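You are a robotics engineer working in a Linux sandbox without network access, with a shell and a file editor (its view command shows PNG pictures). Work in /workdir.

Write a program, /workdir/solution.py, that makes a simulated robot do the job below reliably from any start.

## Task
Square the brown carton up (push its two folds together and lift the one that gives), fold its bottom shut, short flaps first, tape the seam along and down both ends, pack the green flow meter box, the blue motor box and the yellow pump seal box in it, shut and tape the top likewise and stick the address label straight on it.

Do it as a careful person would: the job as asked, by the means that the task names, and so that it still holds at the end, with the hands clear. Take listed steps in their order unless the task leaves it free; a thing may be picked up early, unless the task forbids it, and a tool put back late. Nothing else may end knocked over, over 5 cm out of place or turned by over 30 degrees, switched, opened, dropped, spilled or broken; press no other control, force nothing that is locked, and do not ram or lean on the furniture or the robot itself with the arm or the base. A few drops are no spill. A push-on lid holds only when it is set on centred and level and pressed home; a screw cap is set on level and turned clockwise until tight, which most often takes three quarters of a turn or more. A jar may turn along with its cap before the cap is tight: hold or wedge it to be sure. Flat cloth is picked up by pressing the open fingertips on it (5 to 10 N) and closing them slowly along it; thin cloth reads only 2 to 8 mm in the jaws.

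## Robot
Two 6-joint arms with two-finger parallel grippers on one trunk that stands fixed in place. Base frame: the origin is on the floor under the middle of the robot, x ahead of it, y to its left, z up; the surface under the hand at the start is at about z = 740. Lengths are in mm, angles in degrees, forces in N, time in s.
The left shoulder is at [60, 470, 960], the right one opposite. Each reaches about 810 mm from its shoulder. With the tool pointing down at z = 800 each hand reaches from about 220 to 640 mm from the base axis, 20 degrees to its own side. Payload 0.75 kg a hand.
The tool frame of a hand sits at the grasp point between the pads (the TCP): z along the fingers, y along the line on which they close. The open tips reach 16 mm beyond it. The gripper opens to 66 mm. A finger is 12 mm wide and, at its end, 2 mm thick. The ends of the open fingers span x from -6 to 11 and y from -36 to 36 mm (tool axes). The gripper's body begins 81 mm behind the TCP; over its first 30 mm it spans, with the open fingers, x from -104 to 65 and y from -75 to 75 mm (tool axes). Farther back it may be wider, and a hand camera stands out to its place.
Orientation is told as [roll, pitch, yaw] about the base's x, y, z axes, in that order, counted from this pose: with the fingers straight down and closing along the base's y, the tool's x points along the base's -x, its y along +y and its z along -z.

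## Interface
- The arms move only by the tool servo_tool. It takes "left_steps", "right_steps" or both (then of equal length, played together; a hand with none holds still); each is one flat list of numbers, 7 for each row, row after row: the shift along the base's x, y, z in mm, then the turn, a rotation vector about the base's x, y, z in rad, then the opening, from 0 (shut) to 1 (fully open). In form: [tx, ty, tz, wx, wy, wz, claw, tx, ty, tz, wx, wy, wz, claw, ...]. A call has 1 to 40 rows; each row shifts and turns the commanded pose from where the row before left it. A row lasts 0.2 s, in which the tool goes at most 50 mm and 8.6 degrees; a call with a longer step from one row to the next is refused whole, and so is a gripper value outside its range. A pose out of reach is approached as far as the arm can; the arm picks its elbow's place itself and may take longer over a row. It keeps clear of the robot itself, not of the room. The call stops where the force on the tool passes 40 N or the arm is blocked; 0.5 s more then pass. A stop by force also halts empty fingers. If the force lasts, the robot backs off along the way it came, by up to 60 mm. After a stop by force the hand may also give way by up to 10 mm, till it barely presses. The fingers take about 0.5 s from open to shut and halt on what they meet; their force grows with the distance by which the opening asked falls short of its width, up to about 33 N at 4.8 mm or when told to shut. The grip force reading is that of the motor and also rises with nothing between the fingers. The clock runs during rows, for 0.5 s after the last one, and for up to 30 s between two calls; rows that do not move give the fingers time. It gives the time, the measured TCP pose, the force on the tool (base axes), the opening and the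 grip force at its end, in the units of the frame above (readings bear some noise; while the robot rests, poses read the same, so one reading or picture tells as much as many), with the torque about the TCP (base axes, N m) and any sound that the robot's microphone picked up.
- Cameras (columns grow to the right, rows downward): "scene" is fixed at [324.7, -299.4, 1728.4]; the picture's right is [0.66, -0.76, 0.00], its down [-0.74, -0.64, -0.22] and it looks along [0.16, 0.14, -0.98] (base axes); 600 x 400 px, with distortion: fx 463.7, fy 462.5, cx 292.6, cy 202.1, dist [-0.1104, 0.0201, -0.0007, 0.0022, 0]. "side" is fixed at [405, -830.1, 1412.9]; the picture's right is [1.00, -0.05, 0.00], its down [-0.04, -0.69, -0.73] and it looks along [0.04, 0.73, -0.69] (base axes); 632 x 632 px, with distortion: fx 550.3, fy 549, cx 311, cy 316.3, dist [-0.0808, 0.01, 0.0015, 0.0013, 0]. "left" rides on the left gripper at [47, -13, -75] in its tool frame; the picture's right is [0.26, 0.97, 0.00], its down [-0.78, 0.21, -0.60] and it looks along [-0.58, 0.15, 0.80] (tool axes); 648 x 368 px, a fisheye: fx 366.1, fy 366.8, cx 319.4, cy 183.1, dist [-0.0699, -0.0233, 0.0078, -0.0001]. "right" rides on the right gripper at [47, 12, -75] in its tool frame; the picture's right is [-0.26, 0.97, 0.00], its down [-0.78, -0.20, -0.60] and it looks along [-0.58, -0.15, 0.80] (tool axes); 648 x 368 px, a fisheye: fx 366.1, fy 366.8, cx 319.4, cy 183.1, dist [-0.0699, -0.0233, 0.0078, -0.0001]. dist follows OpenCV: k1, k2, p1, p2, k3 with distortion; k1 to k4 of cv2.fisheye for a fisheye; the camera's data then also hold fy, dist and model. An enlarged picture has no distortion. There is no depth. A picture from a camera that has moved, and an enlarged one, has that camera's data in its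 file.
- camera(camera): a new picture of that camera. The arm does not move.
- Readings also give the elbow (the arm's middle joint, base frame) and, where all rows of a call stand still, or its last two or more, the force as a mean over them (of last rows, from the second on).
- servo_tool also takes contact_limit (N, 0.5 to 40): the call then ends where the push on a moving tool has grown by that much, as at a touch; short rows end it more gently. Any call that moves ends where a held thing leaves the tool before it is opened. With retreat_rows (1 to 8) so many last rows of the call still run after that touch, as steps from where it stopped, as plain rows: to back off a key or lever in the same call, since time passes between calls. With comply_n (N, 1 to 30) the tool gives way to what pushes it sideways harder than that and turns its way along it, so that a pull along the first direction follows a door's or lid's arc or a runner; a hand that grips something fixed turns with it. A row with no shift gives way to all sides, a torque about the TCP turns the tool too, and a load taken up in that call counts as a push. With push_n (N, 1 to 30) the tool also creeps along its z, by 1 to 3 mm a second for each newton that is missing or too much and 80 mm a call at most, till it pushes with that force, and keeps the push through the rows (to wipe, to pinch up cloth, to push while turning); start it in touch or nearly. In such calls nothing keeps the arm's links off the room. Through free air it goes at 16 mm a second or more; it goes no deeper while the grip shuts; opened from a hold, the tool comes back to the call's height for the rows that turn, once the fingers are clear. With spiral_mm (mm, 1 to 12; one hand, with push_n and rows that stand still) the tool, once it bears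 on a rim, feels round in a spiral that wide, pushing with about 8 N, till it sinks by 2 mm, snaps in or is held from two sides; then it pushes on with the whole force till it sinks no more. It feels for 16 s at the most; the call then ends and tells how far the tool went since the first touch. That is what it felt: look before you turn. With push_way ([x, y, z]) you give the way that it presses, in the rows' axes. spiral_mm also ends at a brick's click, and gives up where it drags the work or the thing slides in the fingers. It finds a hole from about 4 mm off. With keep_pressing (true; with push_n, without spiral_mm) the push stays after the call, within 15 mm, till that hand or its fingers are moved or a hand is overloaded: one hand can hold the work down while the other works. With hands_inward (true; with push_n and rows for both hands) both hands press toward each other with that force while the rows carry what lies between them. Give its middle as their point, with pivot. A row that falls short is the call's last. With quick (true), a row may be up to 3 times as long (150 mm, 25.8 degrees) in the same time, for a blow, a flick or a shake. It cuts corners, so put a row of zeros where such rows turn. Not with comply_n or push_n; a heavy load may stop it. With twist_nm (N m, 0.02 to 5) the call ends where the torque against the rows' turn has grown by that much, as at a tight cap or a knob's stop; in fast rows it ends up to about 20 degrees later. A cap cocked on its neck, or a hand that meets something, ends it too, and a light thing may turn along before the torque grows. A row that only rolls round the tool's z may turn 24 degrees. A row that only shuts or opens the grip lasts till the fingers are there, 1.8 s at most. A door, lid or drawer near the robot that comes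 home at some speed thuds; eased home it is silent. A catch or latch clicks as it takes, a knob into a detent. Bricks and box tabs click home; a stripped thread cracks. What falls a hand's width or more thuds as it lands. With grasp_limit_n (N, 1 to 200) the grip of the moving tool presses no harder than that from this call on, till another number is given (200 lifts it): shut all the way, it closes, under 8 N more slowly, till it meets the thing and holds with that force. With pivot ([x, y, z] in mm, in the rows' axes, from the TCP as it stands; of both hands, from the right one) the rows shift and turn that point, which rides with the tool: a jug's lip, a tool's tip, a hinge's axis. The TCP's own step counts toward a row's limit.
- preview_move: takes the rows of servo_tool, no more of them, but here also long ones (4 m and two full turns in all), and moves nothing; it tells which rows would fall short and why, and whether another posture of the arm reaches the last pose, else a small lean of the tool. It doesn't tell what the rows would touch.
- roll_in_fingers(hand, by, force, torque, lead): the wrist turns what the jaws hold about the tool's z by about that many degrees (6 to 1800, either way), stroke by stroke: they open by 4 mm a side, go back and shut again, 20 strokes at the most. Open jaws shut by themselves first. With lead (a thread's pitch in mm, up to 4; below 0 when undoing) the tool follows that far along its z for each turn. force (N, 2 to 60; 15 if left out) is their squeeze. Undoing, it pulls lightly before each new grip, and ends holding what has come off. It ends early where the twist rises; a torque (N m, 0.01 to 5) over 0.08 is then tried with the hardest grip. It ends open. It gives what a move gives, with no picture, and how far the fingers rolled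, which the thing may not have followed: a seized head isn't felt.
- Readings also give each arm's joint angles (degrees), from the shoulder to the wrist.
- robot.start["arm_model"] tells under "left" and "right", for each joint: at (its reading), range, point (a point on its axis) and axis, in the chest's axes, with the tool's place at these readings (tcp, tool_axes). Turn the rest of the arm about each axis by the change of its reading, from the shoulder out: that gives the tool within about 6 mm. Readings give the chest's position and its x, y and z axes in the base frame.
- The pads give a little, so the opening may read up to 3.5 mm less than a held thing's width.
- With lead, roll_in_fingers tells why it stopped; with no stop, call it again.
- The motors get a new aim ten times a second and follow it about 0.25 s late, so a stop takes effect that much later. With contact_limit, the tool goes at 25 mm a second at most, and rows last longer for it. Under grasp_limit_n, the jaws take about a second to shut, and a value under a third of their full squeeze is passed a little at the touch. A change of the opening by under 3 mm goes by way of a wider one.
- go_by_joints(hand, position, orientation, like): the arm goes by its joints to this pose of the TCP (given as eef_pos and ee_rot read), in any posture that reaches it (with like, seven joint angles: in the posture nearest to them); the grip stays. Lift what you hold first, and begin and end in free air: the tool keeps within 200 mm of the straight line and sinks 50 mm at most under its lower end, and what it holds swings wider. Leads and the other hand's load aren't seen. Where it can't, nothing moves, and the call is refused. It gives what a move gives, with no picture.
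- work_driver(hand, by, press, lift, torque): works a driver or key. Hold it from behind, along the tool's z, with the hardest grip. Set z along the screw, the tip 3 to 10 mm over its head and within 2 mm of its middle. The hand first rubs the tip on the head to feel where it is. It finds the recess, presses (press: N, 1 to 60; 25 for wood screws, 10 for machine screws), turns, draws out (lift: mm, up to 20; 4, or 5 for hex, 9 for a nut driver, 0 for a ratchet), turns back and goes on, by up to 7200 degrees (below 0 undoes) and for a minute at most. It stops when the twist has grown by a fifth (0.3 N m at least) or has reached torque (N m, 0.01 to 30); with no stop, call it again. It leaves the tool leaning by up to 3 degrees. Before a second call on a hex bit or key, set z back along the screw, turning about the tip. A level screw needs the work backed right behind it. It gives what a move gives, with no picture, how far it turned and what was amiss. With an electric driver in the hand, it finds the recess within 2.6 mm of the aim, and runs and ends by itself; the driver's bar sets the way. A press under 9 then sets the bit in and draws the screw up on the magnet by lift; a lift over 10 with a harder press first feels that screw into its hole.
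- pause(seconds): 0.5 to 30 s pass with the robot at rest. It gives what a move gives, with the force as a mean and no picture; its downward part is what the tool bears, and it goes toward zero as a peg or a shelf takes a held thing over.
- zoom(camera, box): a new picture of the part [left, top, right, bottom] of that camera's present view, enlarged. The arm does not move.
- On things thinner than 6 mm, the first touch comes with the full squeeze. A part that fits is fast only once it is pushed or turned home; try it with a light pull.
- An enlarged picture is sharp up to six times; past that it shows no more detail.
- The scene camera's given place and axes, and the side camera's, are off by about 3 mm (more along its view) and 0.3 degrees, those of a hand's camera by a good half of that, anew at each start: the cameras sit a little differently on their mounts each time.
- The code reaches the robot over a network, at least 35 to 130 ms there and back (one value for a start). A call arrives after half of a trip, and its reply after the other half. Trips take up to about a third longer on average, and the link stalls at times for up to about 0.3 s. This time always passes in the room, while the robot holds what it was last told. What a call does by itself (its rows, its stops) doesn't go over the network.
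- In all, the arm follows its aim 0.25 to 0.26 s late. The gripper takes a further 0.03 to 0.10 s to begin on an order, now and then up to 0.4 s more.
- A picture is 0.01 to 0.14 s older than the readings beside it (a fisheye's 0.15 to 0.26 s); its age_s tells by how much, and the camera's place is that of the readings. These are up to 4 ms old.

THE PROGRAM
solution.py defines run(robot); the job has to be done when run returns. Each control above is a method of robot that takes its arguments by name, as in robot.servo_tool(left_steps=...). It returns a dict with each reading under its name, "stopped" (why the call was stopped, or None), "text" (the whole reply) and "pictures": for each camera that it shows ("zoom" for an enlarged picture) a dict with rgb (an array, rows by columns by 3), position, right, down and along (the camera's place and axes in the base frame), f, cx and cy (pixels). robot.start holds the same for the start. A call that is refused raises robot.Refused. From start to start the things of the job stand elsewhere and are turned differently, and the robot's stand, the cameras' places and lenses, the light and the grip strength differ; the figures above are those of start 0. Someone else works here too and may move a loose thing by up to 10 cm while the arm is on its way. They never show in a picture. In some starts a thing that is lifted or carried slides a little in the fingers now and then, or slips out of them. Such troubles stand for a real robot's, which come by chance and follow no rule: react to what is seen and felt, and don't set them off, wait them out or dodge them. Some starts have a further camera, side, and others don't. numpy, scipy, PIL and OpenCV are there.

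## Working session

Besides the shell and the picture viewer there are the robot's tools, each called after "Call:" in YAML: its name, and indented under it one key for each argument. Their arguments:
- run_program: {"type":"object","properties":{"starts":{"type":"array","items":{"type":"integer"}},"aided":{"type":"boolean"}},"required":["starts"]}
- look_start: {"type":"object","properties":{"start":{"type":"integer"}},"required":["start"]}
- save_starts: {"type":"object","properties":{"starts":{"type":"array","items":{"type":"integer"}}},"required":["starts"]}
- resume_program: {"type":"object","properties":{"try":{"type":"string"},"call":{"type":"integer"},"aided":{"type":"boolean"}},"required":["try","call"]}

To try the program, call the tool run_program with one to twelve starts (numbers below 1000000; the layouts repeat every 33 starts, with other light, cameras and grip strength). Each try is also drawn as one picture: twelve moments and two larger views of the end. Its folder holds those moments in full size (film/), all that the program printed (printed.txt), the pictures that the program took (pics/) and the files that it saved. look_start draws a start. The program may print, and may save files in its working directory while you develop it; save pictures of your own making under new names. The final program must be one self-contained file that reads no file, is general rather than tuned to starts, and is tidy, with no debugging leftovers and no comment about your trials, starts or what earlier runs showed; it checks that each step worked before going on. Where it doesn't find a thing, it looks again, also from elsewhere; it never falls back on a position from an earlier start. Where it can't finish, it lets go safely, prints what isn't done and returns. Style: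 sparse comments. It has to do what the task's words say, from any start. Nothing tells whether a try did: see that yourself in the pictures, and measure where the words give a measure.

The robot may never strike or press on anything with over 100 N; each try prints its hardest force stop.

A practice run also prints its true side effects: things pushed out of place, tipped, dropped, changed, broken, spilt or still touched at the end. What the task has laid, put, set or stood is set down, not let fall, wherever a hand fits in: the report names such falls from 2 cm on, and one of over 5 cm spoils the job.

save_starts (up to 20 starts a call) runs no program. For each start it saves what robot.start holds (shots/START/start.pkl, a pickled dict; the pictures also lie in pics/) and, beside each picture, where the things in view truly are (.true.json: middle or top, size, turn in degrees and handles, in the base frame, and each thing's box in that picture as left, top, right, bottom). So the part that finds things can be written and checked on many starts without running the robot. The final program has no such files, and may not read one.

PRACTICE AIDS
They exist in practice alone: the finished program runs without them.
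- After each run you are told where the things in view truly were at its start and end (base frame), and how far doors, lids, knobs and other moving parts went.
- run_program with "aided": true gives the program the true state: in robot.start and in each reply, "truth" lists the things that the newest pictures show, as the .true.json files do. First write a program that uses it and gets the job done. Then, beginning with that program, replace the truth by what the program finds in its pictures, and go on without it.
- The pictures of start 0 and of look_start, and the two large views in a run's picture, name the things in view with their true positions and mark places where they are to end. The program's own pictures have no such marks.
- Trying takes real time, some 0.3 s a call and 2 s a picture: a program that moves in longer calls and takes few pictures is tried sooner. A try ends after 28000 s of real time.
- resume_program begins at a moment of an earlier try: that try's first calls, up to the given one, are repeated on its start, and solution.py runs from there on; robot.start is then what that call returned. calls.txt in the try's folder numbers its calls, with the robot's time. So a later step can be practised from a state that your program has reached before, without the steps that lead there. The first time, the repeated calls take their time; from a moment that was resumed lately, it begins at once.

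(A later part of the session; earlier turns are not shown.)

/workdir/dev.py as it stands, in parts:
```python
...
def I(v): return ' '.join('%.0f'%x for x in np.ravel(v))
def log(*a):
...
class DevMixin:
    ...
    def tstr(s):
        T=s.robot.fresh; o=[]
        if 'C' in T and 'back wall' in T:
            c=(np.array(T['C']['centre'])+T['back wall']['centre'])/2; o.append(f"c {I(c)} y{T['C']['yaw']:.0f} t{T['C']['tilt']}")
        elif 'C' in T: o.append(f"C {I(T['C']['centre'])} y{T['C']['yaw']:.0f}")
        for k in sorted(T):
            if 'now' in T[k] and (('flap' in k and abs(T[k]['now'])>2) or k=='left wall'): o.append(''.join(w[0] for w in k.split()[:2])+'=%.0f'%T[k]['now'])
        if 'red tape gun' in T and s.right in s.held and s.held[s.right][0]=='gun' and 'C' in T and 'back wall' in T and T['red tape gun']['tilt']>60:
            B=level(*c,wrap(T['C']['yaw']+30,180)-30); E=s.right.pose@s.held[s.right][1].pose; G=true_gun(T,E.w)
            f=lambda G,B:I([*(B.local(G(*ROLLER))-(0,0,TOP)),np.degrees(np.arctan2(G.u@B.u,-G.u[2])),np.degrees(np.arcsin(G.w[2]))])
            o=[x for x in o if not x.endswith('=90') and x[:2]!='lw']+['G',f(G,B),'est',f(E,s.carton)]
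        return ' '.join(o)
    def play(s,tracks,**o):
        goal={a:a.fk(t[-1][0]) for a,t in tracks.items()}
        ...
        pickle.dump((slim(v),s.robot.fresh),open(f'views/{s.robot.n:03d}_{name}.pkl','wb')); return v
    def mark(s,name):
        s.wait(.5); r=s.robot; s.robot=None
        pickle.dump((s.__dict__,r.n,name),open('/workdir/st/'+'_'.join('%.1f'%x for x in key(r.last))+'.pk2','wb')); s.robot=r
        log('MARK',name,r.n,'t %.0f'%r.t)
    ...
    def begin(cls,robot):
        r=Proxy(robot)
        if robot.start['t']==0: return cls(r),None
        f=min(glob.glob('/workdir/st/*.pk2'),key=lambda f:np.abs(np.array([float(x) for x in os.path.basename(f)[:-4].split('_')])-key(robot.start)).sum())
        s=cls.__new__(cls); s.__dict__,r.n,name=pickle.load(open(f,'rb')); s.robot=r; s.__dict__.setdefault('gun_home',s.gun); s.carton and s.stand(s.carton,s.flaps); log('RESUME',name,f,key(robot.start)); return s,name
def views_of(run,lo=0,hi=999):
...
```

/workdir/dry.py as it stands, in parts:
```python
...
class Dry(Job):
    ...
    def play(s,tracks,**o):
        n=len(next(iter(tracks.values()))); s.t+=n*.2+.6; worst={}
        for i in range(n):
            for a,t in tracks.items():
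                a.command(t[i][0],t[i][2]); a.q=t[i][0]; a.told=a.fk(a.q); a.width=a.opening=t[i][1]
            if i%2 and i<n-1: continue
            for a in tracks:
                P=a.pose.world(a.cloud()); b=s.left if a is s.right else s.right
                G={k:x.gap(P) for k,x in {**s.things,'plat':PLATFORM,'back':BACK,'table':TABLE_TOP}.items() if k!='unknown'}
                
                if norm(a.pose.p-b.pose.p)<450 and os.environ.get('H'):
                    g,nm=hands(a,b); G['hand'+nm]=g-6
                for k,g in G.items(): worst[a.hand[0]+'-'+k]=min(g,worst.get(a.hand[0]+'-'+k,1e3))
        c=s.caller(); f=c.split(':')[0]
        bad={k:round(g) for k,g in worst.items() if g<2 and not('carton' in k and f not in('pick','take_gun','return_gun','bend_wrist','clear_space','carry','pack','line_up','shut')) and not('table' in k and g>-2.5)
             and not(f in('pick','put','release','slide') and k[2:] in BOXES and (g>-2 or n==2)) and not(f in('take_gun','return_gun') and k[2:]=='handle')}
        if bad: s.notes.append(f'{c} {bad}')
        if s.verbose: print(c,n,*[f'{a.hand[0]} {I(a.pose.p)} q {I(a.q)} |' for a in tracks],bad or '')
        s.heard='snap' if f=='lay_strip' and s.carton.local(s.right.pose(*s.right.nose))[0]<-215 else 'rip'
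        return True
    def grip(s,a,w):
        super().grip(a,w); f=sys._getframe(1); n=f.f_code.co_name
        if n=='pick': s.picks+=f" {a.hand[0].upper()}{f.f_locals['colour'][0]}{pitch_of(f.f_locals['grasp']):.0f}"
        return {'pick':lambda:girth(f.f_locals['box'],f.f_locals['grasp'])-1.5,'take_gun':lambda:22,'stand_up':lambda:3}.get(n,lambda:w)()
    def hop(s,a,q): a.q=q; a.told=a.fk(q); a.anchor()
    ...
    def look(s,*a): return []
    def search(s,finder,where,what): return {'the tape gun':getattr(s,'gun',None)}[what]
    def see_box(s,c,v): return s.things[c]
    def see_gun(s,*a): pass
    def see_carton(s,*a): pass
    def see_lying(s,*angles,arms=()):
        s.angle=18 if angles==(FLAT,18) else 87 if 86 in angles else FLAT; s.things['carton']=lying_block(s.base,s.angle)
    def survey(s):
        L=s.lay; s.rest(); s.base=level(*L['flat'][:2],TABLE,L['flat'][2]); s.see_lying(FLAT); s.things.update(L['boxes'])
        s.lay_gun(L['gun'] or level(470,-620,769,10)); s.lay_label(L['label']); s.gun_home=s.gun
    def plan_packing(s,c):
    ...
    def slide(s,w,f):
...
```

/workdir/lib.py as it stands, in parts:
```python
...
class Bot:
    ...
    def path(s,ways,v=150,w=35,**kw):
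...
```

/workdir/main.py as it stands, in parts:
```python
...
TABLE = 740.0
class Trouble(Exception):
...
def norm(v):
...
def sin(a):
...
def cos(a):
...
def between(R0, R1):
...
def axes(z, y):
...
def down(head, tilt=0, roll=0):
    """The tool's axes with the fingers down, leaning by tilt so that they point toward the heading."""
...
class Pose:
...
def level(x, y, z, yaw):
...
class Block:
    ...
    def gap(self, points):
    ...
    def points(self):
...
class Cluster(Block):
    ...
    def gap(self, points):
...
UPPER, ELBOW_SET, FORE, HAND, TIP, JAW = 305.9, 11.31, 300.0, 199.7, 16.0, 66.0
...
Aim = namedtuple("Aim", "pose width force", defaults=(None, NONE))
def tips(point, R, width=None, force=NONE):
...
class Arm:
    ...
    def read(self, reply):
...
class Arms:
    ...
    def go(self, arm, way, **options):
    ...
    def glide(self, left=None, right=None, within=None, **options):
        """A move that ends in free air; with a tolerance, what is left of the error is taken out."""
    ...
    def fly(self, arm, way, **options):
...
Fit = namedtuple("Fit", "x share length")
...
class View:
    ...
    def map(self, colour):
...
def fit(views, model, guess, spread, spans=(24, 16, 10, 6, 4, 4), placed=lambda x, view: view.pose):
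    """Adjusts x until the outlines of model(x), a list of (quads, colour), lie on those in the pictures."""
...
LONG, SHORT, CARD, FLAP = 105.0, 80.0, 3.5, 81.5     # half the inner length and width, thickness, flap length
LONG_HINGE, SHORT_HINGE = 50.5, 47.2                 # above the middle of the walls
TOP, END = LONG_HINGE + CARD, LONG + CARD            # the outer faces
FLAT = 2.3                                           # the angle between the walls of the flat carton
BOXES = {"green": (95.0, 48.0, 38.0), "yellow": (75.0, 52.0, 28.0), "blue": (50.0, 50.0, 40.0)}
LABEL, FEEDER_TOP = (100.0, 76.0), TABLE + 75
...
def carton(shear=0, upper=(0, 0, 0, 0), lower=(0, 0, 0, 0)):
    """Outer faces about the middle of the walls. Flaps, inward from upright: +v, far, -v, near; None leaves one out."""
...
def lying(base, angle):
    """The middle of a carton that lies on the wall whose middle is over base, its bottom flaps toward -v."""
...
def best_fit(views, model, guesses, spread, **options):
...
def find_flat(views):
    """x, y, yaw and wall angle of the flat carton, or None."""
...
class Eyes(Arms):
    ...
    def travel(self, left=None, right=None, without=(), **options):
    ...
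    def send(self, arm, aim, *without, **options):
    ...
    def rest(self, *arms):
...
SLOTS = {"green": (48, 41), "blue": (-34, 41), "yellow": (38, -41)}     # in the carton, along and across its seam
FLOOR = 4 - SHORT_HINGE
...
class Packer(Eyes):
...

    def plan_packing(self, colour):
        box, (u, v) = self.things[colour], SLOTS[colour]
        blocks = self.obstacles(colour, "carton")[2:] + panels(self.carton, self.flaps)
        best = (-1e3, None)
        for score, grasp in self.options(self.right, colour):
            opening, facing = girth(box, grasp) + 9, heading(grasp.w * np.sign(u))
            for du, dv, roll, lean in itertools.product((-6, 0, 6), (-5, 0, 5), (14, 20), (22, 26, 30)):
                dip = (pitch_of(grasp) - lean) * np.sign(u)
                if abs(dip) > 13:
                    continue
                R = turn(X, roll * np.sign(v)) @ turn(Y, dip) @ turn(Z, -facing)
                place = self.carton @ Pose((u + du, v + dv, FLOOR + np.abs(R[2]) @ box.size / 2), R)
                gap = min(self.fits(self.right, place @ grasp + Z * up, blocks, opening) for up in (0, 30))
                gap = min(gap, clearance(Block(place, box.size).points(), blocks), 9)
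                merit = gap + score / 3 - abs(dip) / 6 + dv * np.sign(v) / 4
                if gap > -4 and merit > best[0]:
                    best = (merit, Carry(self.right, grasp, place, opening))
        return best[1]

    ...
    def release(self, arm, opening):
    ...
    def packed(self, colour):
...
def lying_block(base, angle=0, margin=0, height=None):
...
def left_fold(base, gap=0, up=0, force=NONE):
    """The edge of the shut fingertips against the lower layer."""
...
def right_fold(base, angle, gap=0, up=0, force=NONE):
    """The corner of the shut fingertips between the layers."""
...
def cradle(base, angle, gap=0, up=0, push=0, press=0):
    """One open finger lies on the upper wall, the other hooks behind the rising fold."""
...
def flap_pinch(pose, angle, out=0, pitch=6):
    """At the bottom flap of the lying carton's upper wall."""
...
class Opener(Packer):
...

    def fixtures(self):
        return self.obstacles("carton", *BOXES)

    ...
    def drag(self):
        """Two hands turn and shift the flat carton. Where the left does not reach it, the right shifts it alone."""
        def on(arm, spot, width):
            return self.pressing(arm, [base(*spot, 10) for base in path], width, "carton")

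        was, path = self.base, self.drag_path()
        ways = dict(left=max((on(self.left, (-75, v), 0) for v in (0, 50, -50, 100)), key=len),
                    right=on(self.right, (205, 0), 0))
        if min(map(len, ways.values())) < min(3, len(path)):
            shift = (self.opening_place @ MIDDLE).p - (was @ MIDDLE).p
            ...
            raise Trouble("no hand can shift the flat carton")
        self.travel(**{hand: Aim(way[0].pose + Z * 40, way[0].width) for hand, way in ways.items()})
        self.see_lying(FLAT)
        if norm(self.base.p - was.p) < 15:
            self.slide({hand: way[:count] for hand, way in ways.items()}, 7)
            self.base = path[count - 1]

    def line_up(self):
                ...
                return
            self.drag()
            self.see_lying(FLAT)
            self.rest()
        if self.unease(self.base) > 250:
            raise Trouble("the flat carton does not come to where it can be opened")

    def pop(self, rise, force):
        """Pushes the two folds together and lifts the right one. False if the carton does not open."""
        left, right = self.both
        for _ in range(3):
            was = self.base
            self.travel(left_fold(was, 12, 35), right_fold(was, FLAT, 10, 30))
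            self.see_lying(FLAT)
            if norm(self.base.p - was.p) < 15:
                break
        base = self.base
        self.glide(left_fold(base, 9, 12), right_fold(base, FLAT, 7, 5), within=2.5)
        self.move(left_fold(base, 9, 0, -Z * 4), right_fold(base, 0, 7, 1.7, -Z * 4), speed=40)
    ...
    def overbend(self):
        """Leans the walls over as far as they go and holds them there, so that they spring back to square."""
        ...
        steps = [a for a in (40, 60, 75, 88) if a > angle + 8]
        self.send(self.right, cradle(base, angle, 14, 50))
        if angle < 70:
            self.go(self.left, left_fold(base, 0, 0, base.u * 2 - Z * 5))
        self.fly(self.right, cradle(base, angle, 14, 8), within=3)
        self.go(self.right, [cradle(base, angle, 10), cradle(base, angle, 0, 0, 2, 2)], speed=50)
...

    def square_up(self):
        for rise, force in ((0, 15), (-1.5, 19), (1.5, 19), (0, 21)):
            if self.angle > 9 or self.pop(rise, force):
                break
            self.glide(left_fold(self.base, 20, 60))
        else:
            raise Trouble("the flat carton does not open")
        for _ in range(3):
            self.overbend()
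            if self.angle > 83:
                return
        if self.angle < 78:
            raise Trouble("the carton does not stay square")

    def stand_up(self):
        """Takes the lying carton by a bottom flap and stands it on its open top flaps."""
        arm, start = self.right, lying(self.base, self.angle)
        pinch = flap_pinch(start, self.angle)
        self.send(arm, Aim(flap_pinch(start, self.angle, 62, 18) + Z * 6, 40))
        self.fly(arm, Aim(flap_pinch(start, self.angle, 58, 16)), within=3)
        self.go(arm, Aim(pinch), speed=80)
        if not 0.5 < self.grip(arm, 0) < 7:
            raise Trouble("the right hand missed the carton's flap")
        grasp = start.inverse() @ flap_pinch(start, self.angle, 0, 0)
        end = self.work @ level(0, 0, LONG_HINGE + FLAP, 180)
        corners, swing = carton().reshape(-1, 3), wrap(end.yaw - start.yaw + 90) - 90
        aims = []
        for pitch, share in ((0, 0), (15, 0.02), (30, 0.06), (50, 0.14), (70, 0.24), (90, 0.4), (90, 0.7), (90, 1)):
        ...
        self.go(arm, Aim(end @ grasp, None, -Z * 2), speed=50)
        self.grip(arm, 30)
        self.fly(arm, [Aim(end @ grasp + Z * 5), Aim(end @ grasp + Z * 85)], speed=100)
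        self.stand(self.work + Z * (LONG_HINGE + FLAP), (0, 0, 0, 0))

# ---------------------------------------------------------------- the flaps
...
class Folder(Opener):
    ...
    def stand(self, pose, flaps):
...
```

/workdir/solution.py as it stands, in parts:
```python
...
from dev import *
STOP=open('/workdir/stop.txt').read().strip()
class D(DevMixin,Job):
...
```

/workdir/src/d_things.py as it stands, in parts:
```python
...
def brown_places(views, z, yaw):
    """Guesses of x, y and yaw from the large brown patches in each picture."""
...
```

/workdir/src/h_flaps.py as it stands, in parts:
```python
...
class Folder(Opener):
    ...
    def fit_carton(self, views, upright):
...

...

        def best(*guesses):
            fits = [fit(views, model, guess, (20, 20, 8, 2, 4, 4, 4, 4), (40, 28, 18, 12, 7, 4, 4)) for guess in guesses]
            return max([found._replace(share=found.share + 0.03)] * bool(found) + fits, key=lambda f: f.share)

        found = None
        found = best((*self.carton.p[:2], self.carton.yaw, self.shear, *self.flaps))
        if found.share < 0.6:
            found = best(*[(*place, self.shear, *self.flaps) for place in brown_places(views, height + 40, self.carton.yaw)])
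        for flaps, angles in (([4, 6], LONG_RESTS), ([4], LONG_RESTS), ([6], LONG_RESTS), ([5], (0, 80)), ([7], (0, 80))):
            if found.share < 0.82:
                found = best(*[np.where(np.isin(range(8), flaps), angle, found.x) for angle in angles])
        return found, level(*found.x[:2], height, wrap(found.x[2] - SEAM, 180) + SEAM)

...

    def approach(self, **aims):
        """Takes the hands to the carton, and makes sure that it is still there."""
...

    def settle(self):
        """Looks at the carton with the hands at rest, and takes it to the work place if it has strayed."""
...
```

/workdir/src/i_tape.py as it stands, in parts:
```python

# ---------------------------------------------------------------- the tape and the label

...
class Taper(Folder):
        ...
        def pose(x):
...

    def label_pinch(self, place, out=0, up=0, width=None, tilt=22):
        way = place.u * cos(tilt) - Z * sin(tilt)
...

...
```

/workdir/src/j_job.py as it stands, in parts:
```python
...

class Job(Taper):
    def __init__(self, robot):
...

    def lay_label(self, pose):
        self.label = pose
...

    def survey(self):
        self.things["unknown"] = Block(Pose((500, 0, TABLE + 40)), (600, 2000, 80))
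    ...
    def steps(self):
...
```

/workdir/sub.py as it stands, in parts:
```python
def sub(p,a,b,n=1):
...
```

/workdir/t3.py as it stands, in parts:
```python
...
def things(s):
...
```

```bash
cd /workdir && cat src/d_things.py; sed -n 1,176p src/c_sight.py | grep -n "^def \|^class \|    def " ; cat sub.py rl
```

```text
# ---------------------------------------------------------------- the things

LONG, SHORT, CARD, FLAP = 105.0, 80.0, 3.5, 81.5     # half the inner length and width, thickness, flap length
LONG_HINGE, SHORT_HINGE = 50.5, 47.2                 # above the middle of the walls
TOP, END = LONG_HINGE + CARD, LONG + CARD            # the outer faces
FLAT = 2.3                                           # the angle between the walls of the flat carton
BOXES = {"green": (95.0, 48.0, 38.0), "yellow": (75.0, 52.0, 28.0), "blue": (50.0, 50.0, 40.0)}
LABEL, FEEDER_TOP = (100.0, 76.0), TABLE + 75
ROLL, ROLLER, HANDLE, WHEEL = vec(36.5, 9.5, 0), vec(141.5, -50.5, 0), vec(-90.5, -17, 0), 12.0
PLATFORM = Block(Pose((-115, 0, 700)), (600, 1400, 270))
BACK = Block(Pose((665, 0, TABLE), turn(Y, 20)) @ Pose((50, 0, 140)), (100, 2000, 280))
EDGE = 285.0                                         # the table begins no farther away than this
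TABLE_TOP = Block(Pose((700, 0, TABLE - 100)), (1000, 3000, 200))


def carton(shear=0, upper=(0, 0, 0, 0), lower=(0, 0, 0, 0)):
    """Outer faces about the middle of the walls. Flaps, inward from upright: +v, far, -v, near; None leaves one out."""
    side = vec(sin(shear), cos(shear), 0) * SHORT
    corners = [side - X * LONG, side + X * LONG, X * LONG - side, -X * LONG - side]
    quads = []
    for i, (a, b) in enumerate(zip(corners, corners[1:] + corners[:1])):
        along = unit(b - a)
        out = np.cross(Z, along)
        hinge = SHORT_HINGE if i % 2 else LONG_HINGE
        quads.append(vec(a - Z * hinge, b - Z * hinge, b + Z * hinge, a + Z * hinge) + out * CARD)
        for up, angle in ((Z, upper[i]), (-Z, lower[i])):
            if angle is not None:
                flap, face = (up * cos(angle) - out * sin(angle)) * FLAP, out * cos(angle) + up * sin(angle)
                c, d = a + along * 2, b - along * 2
                quads.append(vec(c, d, d + flap, c + flap) + up * hinge + face * CARD)
    return np.array(quads)


def panels(pose, flaps, inward=False):
    """The walls and upper flaps as blocks, thickened away from the side on which the hand is."""
    blocks = []
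    for quad in pose.world(carton(0, flaps, (None,) * 4)):
        along, up = quad[1] - quad[0], quad[3] - quad[0]
        R = axes(np.cross(along, up), up)
        blocks.append(Block(Pose(quad.mean(0) - R[:, 2] * (-20 if inward else 20 - CARD), R), (norm(along), norm(up), 40)))
    return blocks


def lying(base, angle):
    """The middle of a carton that lies on the wall whose middle is over base, its bottom flaps toward -v."""
    return base @ Pose((SHORT * cos(angle), 0, CARD + SHORT * sin(angle)), turn(X, 90))


def disc(middle, radius, height):
    ring = vec(*[(cos(a), sin(a), 0) for a in range(0, 361, 20)]) * radius + middle
    up = Z * height / 2
    sides = [(a - up, b - up, b + up, a + up) for a, b in zip(ring, ring[1:])]
    return vec(*sides, *[(middle + s, *(ring[i:i + 3] + s)) for i in range(0, 18, 2) for s in (up, -up)])


WEB = vec([[27, -43, -25], [139, -63, -25], [139, -63, 25], [27, -43, 25]])
GUN = [(disc(ROLL + Z * 26, 36, 2), "red"), (cuboid((125, 24, 28), HANDLE), "red"),
       (np.vstack([disc(ROLL, 53, 50), disc(ROLLER, WHEEL, 50), WEB]), "tape")]


def gun_model(pose):
    return [(pose.world(quads), colour) for quads, colour in GUN]


def box_model(colour, size, x):
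    return [(level(x[0], x[1], TABLE + size[2] / 2, x[2]).world(cuboid(size)), colour)]


def lying_model(x):
    return [(lying(level(x[0], x[1], TABLE, x[2]), x[3]).world(carton(90 - x[3])), "brown")]


def label_model(x):
    return [(level(*x).world(cuboid((*LABEL, 0))[:1]), "white")]


def best_fit(views, model, guesses, spread, **options):
    return max((fit(views, model, guess, spread, **options) for guess in guesses), key=lambda f: f.share * f.length)


def each_and_all(views):
    return [views] + [[view] for view in views] * (len(views) > 1)


def find_box(views, colour, near=None, anywhere=True):
    """The box as a Block, whichever face it lies on, or None."""
    a, b, c = BOXES[colour]
    if near:
        found = fit(views, lambda x: box_model(colour, near.size, x), (*near.pose.p[:2], near.pose.yaw), (20, 20, 20))
        if found.share > 0.7 and found.length > 90:
            return Block(level(*found.x[:2], near.pose.p[2], found.x[2]), near.size)
    for some in each_and_all(views) * anywhere:
        for _, middle, _, yaw in [p for p in blobs(some, colour, TABLE + c * 0.7, 7) if 500 < p[0] < 14000][:2]:
            fits = [(best_fit(views, lambda x: box_model(colour, size, x),
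                              [(*middle, yaw + d) for d in (0, 30, 60, 90, 120, 150)], (20, 20, 25)), size, bonus)
                    for size, bonus in (((a, b, c), 0.1), ((a, c, b), 0), ((b, c, a), 0))]
            found, size, _ = max(fits, key=lambda f: f[0].share + f[2])
            if found.share > 0.55 and found.length > 90:
                return Block(level(*found.x[:2], TABLE + size[2] / 2, found.x[2]), size)
    return None


def find_flat(views):
    """x, y, yaw and wall angle of the flat carton, or None."""
    for some in each_and_all(views):
        for _, middle, _, yaw in [p for p in blobs(some, "brown", TABLE + 8, 3) if p[0] > 25000][:1]:
            yaws = [wrap(yaw + d + 70, 180) - 70 for d in (0, -15, 15, 90)]
            guesses = [(middle[0] - 80 * cos(a), middle[1] - 80 * sin(a), a, FLAT) for a in yaws]
            found = best_fit(views, lying_model, guesses, (40, 40, 20, 0.5), spans=(50, 40, 30, 20, 12, 7, 4))
            if found.share > 0.55 and found.length > 450:
                return found.x
    return None


def brown_places(views, z, yaw):
    """Guesses of x, y and yaw from the large brown patches in each picture."""
    return [(*middle, yaw + d) for view in views for area, middle, _, _ in blobs([view], "brown", z, 3)[:1]
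            for d in (0, -25, 25, -55, 55, 90) if area > 15000]


def find_gun(views):
    for some in each_and_all(views):
        for _, middle, _, _ in [p for p in blobs(some, "red", TABLE + 56, 3) if p[0] > 1500 and p[2][0] < 100][:2]:
            guesses = [(*(middle - (turn(Z, a) @ ROLL)[:2]), a) for a in range(-180, 180, 15)]
            found = best_fit(views, lambda x: gun_model(level(x[0], x[1], TABLE + 29, x[2])), guesses, (20, 20, 15))
            pose = level(found.x[0], found.x[1], TABLE + 29, found.x[2])
            handle = seen(views, "red", pose.world(grid(np.arange(-140, -35, 10), [HANDLE[1]], 14)))
            if found.share > 0.45 and np.nansum(handle) > 2.5:
                return pose
    return None


def find_label(views):
    """The label on its feeder, with u pointing into the feeder, or None."""
    for some in each_and_all(views):
        for _, middle, _, yaw in [p for p in blobs(some, "white", FEEDER_TOP, 9) if 4000 < p[0] < 10500][:3]:
            found = best_fit(views, label_model, [(*middle, FEEDER_TOP, yaw + d) for d in (0, 90)], (15, 15, 0.5, 15))
            if found.share > 0.6 and found.length > 200:
                return level(*found.x[:3], wrap(found.x[3], 180))
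    return None
11:def camera_pose(picture):
15:def ramp(value, low, high):
19:def sample(image, uv):
24:def grey_of(rgb):
36:class View:
37:    def __init__(self, name, picture, grey=None):
46:    def map(self, colour):
59:    def project(self, points, pose=None):
76:    def hide(self, points):
83:    def at(self, colour, points):
89:def seen(views, colour, points):
95:def grid(xs, ys, z):
99:def blobs(views, colour, z, close):
112:def rims(quads):
116:def outline(view, pose, quads, colour, span):
147:def fit(views, model, guess, spread, spans=(24, 16, 10, 6, 4, 4), placed=lambda x, view: view.pose):
def sub(p,a,b,n=1):
    p='/workdir/src/'+[f for f in __import__('os').listdir('/workdir/src') if f[0]==p][0]
    s=open(p).read(); assert a in s,(p,a); open(p,'w').write(s.replace(a,b) if n==0 else s.replace(a,b,n))
def between(p,a,b,new):
    p='/workdir/src/'+[f for f in __import__('os').listdir('/workdir/src') if f[0]==p][0]
    s=open(p).read(); i=s.index(a); j=s.index(b,i) if b else len(s); open(p,'w').write(s[:i]+new+s[j:])
#!/bin/bash
# rl run start [grep]
r=${1:-$(ls /workdir/runs | tail -1 | cut -d_ -f1)}
for d in /workdir/runs/${r}_start${2:-*}; do echo "== $(basename $d)"; grep -E -- "${3:-.}" $d/log.txt | cut -c1-${W:-220}; done
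```

```bash
cd /workdir && nproc && free -g | head -2 && cat > e1.py <<'EOF'
from sub import *
between('g','    def see_lying(','    def fixtures(','''    def see_lying(self, *angles):
        def finder(views):
            spread = (20, 20, 6, 12 if max(angles) > FLAT else 0.5)
            found = best_fit(views, lying_model, [(*self.base.p[:2], self.base.yaw, a) for a in angles], spread)
            if found.share < 0.6 and max(angles) > FLAT:
                guesses = [(x - SHORT * cos(a) * cos(yaw), y - SHORT * cos(a) * sin(yaw), yaw, a) for a in angles
                           for x, y, yaw in brown_places(views, TABLE + SHORT * sin(a), self.base.yaw) if yaw < -40]
                found = best_fit(views, lying_model, guesses + [found.x], spread, spans=(50, 40, 30, 20, 12, 7, 4))
            if found.share > 0.6 and found.length > 350:
                return found.x
            return find_flat(views) if min(angles) <= FLAT else None

        x, y, yaw, self.angle = self.search(finder, self.base.p, "the carton")
        self.base = level(x, y, TABLE, yaw)
        self.things["carton"] = lying_block(self.base, self.angle)

    def approach_lying(self, **aims):
        """Takes the hands to the lying carton, and makes sure that it is still there."""
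        self.travel(**aims)
        found = fit(self.look(), lying_model, (*self.base.p[:2], self.base.yaw, self.angle), (20, 20, 6, 1))
        if found.length > 200 and (found.share < 0.5 or norm(found.x[:2] - self.base.p[:2]) > 12):
            raise Trouble("the carton has moved")

''')
sub('g','''        self.travel(**{hand: Aim(way[0].pose + Z * 40, way[0].width) for hand, way in ways.items()})
        self.see_lying(FLAT)
        if norm(self.base.p - was.p) < 15:
            self.slide({hand: way[:count] for hand, way in ways.items()}, 7)
            self.base = path[count - 1]
''','''        self.approach_lying(**{hand: Aim(way[0].pose + Z * 40, way[0].width) for hand, way in ways.items()})
        self.slide({hand: way[:count] for hand, way in ways.items()}, 7)
        self.base = path[count - 1]
''')
sub('g','''            self.drag()
            self.see_lying(FLAT)
            self.rest()
''','''            self.drag()
            self.things["carton"] = lying_block(self.base, FLAT)
            self.rest()
            self.see_lying(FLAT)
''')
sub('g','''        left, right = self.both
        for _ in range(3):
            was = self.base
            self.travel(left_fold(was, 12, 35), right_fold(was, FLAT, 10, 30))
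            self.see_lying(FLAT)
            if norm(self.base.p - was.p) < 15:
                break
        base = self.base
''','''        base, (left, right) = self.base, self.both
        self.approach_lying(left=left_fold(base, 12, 35), right=right_fold(base, FLAT, 10, 30))
''')
sub('g','''        self.send(self.right, cradle(base, angle, 14, 50))
        if angle < 70:
            self.go(self.left, left_fold(base, 0, 0, base.u * 2 - Z * 5))
''','''        if angle < 70 and norm(self.left.tip - left_fold(base).pose(0, 0, TIP)) > 20:
            self.send(self.left, left_fold(base, 12, 35))
            self.fly(self.left, left_fold(base, 6, 8), within=3)
        self.approach_lying(right=cradle(base, angle, 14, 50))
        if angle < 70:
            self.go(self.left, left_fold(base, 0, 0, base.u * 2 - Z * 5))
''')
between('g','    def square_up(','        self.fly(arm, Aim(flap_pinch(start, self.angle, 58, 16))','''    def square_up(self):
        self.see_lying(FLAT, 18, 60, 86)
        for rise, force in ((0, 15), (-1.5, 19), (1.5, 19), (0, 21)) * (self.angle < 9):
            self.see_lying(FLAT)
            self.line_up()
            if self.pop(rise, force):
                break
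            self.glide(left_fold(self.base, 20, 60))
            self.rest()
        for _ in range(3):
            if 9 < self.angle < 83:
                self.overbend()
        if self.angle < 78:
            raise Trouble("the carton does not open and stay square")

    def lift_by_flap(self):
        """Takes the lying carton by a bottom flap and stands it on its open top flaps."""
        arm, start = self.right, lying(self.base, self.angle)
        pinch = flap_pinch(start, self.angle)
        self.approach_lying(right=Aim(flap_pinch(start, self.angle, 62, 18) + Z * 6, 40))
''')
sub('g','''(0, 21)) * (self.angle < 9):''','''(0, 21)) if self.angle < 9 else ():''')
sub('g','''        if not 0.5 < self.grip(arm, 0) < 7:
            raise Trouble("the right hand missed the carton's flap")
''','''        if not 0.5 < self.grip(arm, 0) < 7:
            self.grip(arm, 40)
            raise Trouble("the right hand missed the carton's flap")
        self.held[arm] = "carton", None
        self.stand(self.work + Z * (LONG_HINGE + FLAP), (0, 0, 0, 0))
''')
sub('g','''        self.grip(arm, 30)
        self.fly(arm, [Aim(end @ grasp + Z * 5), Aim(end @ grasp + Z * 85)], speed=100)
        self.stand(self.work + Z * (LONG_HINGE + FLAP), (0, 0, 0, 0))
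''','''        self.release(arm, 30)
        self.fly(arm, [Aim(end @ grasp + Z * 5), Aim(end @ grasp + Z * 85)], speed=100)
''')
sub('h','''    def approach(self, **aims):''','''    def stand_up(self):
        for _ in range(4):
            self.rest()
            if self.carton is not None:
                if self.fit_carton(self.look(), False)[0].share > 0.66:
                    return
                self.carton = None
            self.square_up()
            self.lift_by_flap()
        raise Trouble("the carton does not stand")

    def approach(self, **aims):''')
sub('h','''        def best(*guesses):
            fits = [fit(views, model, guess, (20, 20, 8, 2, 4, 4, 4, 4), (40, 28, 18, 12, 7, 4, 4)) for guess in guesses]
            return max([found._replace(share=found.share + 0.03)] * bool(found) + fits, key=lambda f: f.share)

        found = None
        found = best((*self.carton.p[:2], self.carton.yaw, self.shear, *self.flaps))
        if found.share < 0.6:
            found = best(*[(*place, self.shear, *self.flaps) for place in brown_places(views, height + 40, self.carton.yaw)])
''','''        def fitted(guess):
            return fit(views, model, guess, (20, 20, 8, 2, 4, 4, 4, 4), (40, 28, 18, 12, 7, 4, 4))

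        def better(old, guesses):
            new = max(map(fitted, guesses), key=lambda f: f.share, default=old)
            return new if new.share > old.share + 0.03 else old

        found = fitted((*self.carton.p[:2], self.carton.yaw, self.shear, *self.flaps))
        if found.share < 0.6:
            places = brown_places(views, height + 40, self.carton.yaw)
            found = better(found, [(*place, self.shear, *self.flaps) for place in places])
''')
sub('h','''found = best(*[np.where(np.isin(range(8), flaps), angle, found.x) for angle in angles])''','''found = better(found, [np.where(np.isin(range(8), flaps), angle, found.x) for angle in angles])''')
# dynamic slots
sub('f','''    def plan_packing(self, colour):
        box, (u, v) = self.things[colour], SLOTS[colour]
''','''    def free_slot(self, colour):
        """The box's own place in the carton, or the freest one if another box has come to lie there."""
        others = [self.things[c] for c in BOXES if c != colour and self.packed(c)]

        def room(slot):
            there = Block(self.carton @ Pose((*slot, FLOOR + 20)), self.things[colour].size)
            return min([0] + [other.gap(there.points()) + 6 for other in others])

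        u, v = SLOTS[colour]
        return max([(u * a * k, v * b) for k in (1, 1.25) for a in (1, -1) for b in (1, -1)], key=room)

    def plan_packing(self, colour):
        box, (u, v) = self.things[colour], self.free_slot(colour)
''')
# label
between('i','    def label_pinch(',None,'')
s=open('src/i_tape.py').read().rstrip()+'\n'; s=s.replace('the tape and the label','the tape'); open('src/i_tape.py','w').write(s)
open('src/j_job.py.tmp','w').write('')
import os; os.remove('src/j_job.py.tmp'); os.rename('src/j_job.py','src/k_job.py')
open('src/j_label.py','w').write('''
# ---------------------------------------------------------------- the label

def label_pinch(place, out=0, up=0, width=None, tilt=22):
    """Fingers above and below the label's near end."""
    return tips(place(15 - LABEL[0] / 2 - out, 0, up), axes(place.u * cos(tilt) - Z * sin(tilt), Z), width)


def dab(place, u, v, up=0, force=0, width=0):
    R = down(place.yaw + 90, 22) if width else down(place.yaw + 116, 36)
    return tips(place(u, v, 3 + up), R, width, -Z * force)


class Labeller(Taper):
    def lay_label(self, pose):
        self.label = pose
        self.things["label"] = Block(pose, (*LABEL, 4))
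        self.things["feeder"] = Block(pose @ Pose((33, 0, -37.5)), (120, 122, 75))

    def take_label(self):
        left = self.left
        self.lay_label(self.search(find_label, self.label.p, "the label"))
        label = self.label
        self.send(left, label_pinch(label, 45, 4, 26))
        self.look(left)
        self.fly(left, label_pinch(label, 30, 4), within=2)
        self.go(left, label_pinch(label), speed=40)
        self.grip(left, 0)
        del self.things["label"]
        self.held[left] = "label", None
        self.go(left, [label_pinch(label, 20, 6), label_pinch(label, 85, 25)], speed=40)
        self.fly(left, label_pinch(label, 85, 90))

    def stick_label(self):
        left, right = self.both
        if left not in self.held:
            self.settle()
            self.take_label()
        place = self.carton @ Pose((0, 38, TOP))
        self.approach(left=label_pinch(place, 0, 90, tilt=30), right=dab(place, 30, -60, 70))
        self.look(left, right)
        self.fly(left, label_pinch(place, -12, 55, tilt=30), within=2)
        self.look(right)
        self.go(left, [label_pinch(place, -10, 42, tilt=30), label_pinch(place, -3, 22, tilt=30)], speed=40)
        self.look(right)
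        self.go(left, label_pinch(place, 0, 8, tilt=30), speed=40)
        self.look(right)
        self.fly(right, [dab(place, 25, 0, 50), dab(place, 25, 0, 20)], within=3)
        self.go(right, [dab(place, 25, 0), dab(place, 25, 0, 0, 5)], speed=40)
        self.go(left, label_pinch(place, 0, 11, 10, tilt=30))
        self.release(left, 10)
        self.look(left)
        self.go(left, label_pinch(place, 30, 14, tilt=30), speed=30)
        self.look(left)
        self.fly(left, label_pinch(place, 70, 50, tilt=30))
        self.fly(right, dab(place, 25, 0, 30))
        self.rest(left)
        self.look(right)
        for width, v in ((22, 0), (22, 26), (JAW, 26), (JAW, 0), (JAW, -26), (22, -26)):
            self.fly(right, dab(place, 0, v, 18, 0, width))
            self.go(right, [dab(place, 0, v, 0, 0, width), dab(place, 0, v, 0, 6, width)], speed=40)
            self.fly(right, dab(place, 0, v, 18, 0, width))
        self.fly(right, dab(place, 0, 0, 80, 0, 22))
        self.look(right)
        self.rest()
''')
sub('k','class Job(Taper):','class Job(Labeller):')
between('k','    def lay_label(','    def survey(','')
EOF
./py e1.py
cat > devsol.py <<'EOF'
import sys; sys.path.insert(0,'/workdir')
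from dev import *
STOP=open('/workdir/stop.txt').read().strip()
NAMES='survey square stand shut1 tape1 gun1 flip pack shut2 tape2 gun2 label'.split()
class D(DevMixin,Job):
    def attempt(s,step):
        def f():
            try: return step()
            except (Trouble,s.robot.Refused) as e:
                w=[f'{x.name}:{x.lineno}' for x in traceback.extract_tb(e.__traceback__)][1:5]
                log('TROUBLE',repr(e)[:200],*w); print('%.0fs'%s.robot.t,str(e)[:90],w[1:3]); s.look(); raise
        return super().attempt(f)
def run(robot):
    s,name=D.begin(robot); S=[f for _,f in s.steps()]
    for n,f in list(zip(NAMES,S))[NAMES.index(name)+1 if name else 0:]:
        try: bad=s.attempt(f)
        except Exception as e:
            log(traceback.format_exc()); print(n,repr(e)[:200],[f.lineno for f in traceback.extract_tb(e.__traceback__)][1:6]); s.look(); return
        if bad: print('GAVE UP',n); log('GAVE UP',n); return
        s.mark(n)
        if n==STOP: s.look(); return
EOF
./py - <<'EOF'
s=open('/workdir/dev.py').read()
s=s.replace("s.__dict__.setdefault('gun_home',s.gun); ","s.__dict__.setdefault('gun_home',None); ")
s=s.replace("    def mark(s,name):","""    def fit_carton(s,views,upright):
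        t=time.process_time(); f,p=super().fit_carton(views,upright); log('  fit',sys._getframe(1).f_code.co_name,upright,'%.2f %.0f'%(f.share,f.length),I(f.x),'%.1fs'%(time.process_time()-t),'|',s.tstr()); return f,p
    def see_lying(s,*a):
        super().see_lying(*a); log('  lying',I([*s.base.p[:2],s.base.yaw,s.angle]),'|',s.tstr())
    def taped(s):
        r=super().taped(); log('  taped',r); return r
    def lay_strip(s):
        r=super().lay_strip(); log('  stuck',r); return r
    def mark(s,name):""")
s=s.replace("""        return ' '.join(o)
    def play""","""        for k in T:
            if 'label' in k and 'feeder' not in k and s.left in s.held and s.held[s.left][0]=='label': o=[x for x in o if not x.endswith('=90') and x[:2]!='lw']+['LB',I(T[k]['centre']),'y%.0f t%.0f'%(T[k]['yaw'],T[k]['tilt'])]
        return ' '.join(o)
    def play""")
open('/workdir/dev.py','w').write(s)
s=open('/workdir/chk.py').read()
s=s.replace("setdefault('gun_home',s.gun)","setdefault('gun_home',None)").replace("'stand_up':lambda:3","'lift_by_flap':lambda:3")
open('/workdir/chk.py','w').write(s)
s=open('/workdir/dry.py').read()
s=s.replace("'stand_up':lambda:3","'lift_by_flap':lambda:3").replace("; s.gun_home=s.gun","")
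s=s.replace("return {'the tape gun':getattr(s,'gun',None)}[what]","return {'the tape gun':getattr(s,'gun',None),'the label':getattr(s,'label',None)}[what]")
s=s.replace("    def see_carton(s,*a): pass\n","""    def see_carton(s,*a,**k): pass
    def fit_carton(s,v,u): return main.Fit(None,1,1000),s.carton
    def approach_lying(s,**aims): s.travel(**aims)
    def taped(s): return True
""")
s=s.replace("s.angle=18 if angles==(FLAT,18) else 87 if 86 in angles else FLAT;","s.angle=18 if angles==(FLAT,18) else s.angle if len(angles)==4 else 87 if 86 in angles else FLAT;")
s=s.replace("L=s.lay; s.rest();","L=s.lay; s.angle=FLAT; s.rest();")
s=s.replace("'take_gun','return_gun')","'take_gun','put_gun','slide_gun')")
open('/workdir/dry.py','w').write(s)
EOF
./mk; grep -n "Fit = \|Fit(" main.py; H=1 ./py dry.py 3 5
```

```text
2
               total        used        free      shared  buff/cache   available
Mem:               3           0           3           0           0           3
425:Fit = namedtuple("Fit", "x share length")
583:            return Fit(x, 0.0, 0.0)
592:    return Fit(x, good / length.sum(), good)
3 789s 420 -150 -100 30  slidel Ly22>459,278 slidelr Lg22>315,152 [10] Rg22>454,-110 Lb22>315,152 [8] Rb30>383,-69 Ly22>315,170 [2] Ry30>407,-172 => ok
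      crease_longs:1593 {'l-hand:fin4-/fin-6': -5}
      crease_longs:1594 {'r-hand:fin-4/fin4-': -3}
      take_gun:1757 {'r-table': -5}
      take_label:1896 {'l-label': -2}
5 763s 420 -195 -90 132  Ry22>369,8 Ly14>441,260 slidelr [10] Rg22>454,-110 Lb22>315,152 [8] Rb30>383,-69 Ly22>315,170 [2] Ry30>407,-172 => ok
      pop:1330 {'r-roll': -2}
      crease_longs:1593 {'l-hand:fin4-/fin-6': -5}
      crease_longs:1594 {'r-hand:fin-4/fin4-': -3}
      take_gun:1757 {'r-table': -5}
      take_label:1896 {'l-label': -2}
```

```bash
cd /workdir && time (N=3 ./py dry.py $(seq 0 16) > d1.txt 2>&1 & N=3 ./py dry.py $(seq 17 32) > d2.txt 2>&1; wait); cat d1.txt d2.txt | grep -v "take_gun:1757\|take_label:1896" | cut -c1-250 | awk '/=> ok/{print $1,$2,"ok"; next} {print}' | tr '\n' ';' | sed 's/;  */ | /g' | tr ';' '\n'
```

```text
0 817s ok | fold_shorts:1581 left stretch 614
1 809s ok | pick:1084 {'r-carton': 1}
2 828s ok
3 789s ok
4 735s 420 -150 -90 2  Ly30>459,152 Lb22>387,224 Rg38>315,134 slider slidelr [10] Rg22>439,-120 Lb22>315,170 [8] Rb30>368,-79 Ly22>315,170 [2] Ry30>392,-182 => sticking the label on: the left hand cannot reach [522. -65. 825.] @ stick_label:[1906, 18 | lay_strip:1830 {'r-plat': 2}
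5 763s ok | pop:1330 {'r-roll': -2}
6 785s ok | put_gun:1782 {'r-back': 1} | release:1098 {'r-back': 1}
7 757s ok
8 799s ok
9 805s ok | lay_strip:1830 {'r-plat': 2}
10 791s ok | pick:1075 {'r-carton': -2} | pick:1076 {'r-carton': -2}
11 760s ok
12 850s ok
13 759s ok | put_gun:1782 {'r-back': 0} | release:1098 {'r-back': 0}
14 50s 420 -195 -90 22  Ly22>441,116 Rg46>495,26 => squaring the carton: no hand can shift the flat carton @ square_up:[1387, 1318, 1307]
15 768s ok
16 800s ok
17 135s 420 -150 -90 0  Lg22>423,278 Lb22>477,62 slider slider slider slider slider slider => squaring the carton: the flat carton does not come to where it can be opened @ square_up:[1387, 1323]
18 808s ok | pick:1076 {'l-feeder': 0} | pick:1077 {'l-feeder': 0} | pick:1084 {'l-feeder': 0}
19 807s ok | pick:1076 {'l-label': -1, 'l-feeder': -1}
20 752s ok | put_gun:1781 {'r-back': -10} | put_gun:1782 {'r-back': -13}
21 817s ok | pick:1075 {'l-label': -1} | pick:1076 {'l-label': -1}
22 814s ok | pick:1076 {'l-label': -2, 'l-feeder': -1} | pick:1077 {'l-label': -2, 'l-feeder': -1} | pick:1084 {'l-feeder': -1}
23 761s ok
24 793s ok
25 761s ok
26 812s ok | put:1090 {'l-label': -1}
27 737s ok
28 764s ok
29 779s ok | pick:1084 {'l-label': 0}
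30 725s 420 -150 -90 0  Ly22>459,152 Rb30>495,44 slidelr Lg22>315,152 [10] Rg22>454,-110 Lb22>315,152 [8] Rb30>383,-69 Ly22>333,152 [2] Ry30>407,-172 => sticking the label on: the left hand cannot reach [509.  46. 825.] @ stick_label:[1906, 1892, 821
31 780s ok
32 804s ok | pick:1084 {'l-label': 0}
real	4m10.994s
user	8m9.992s
sys	0m0.119s
```

```bash
cd /workdir && cp devsol.py solution.py && echo label > stop.txt
```

```text
(no output)
```

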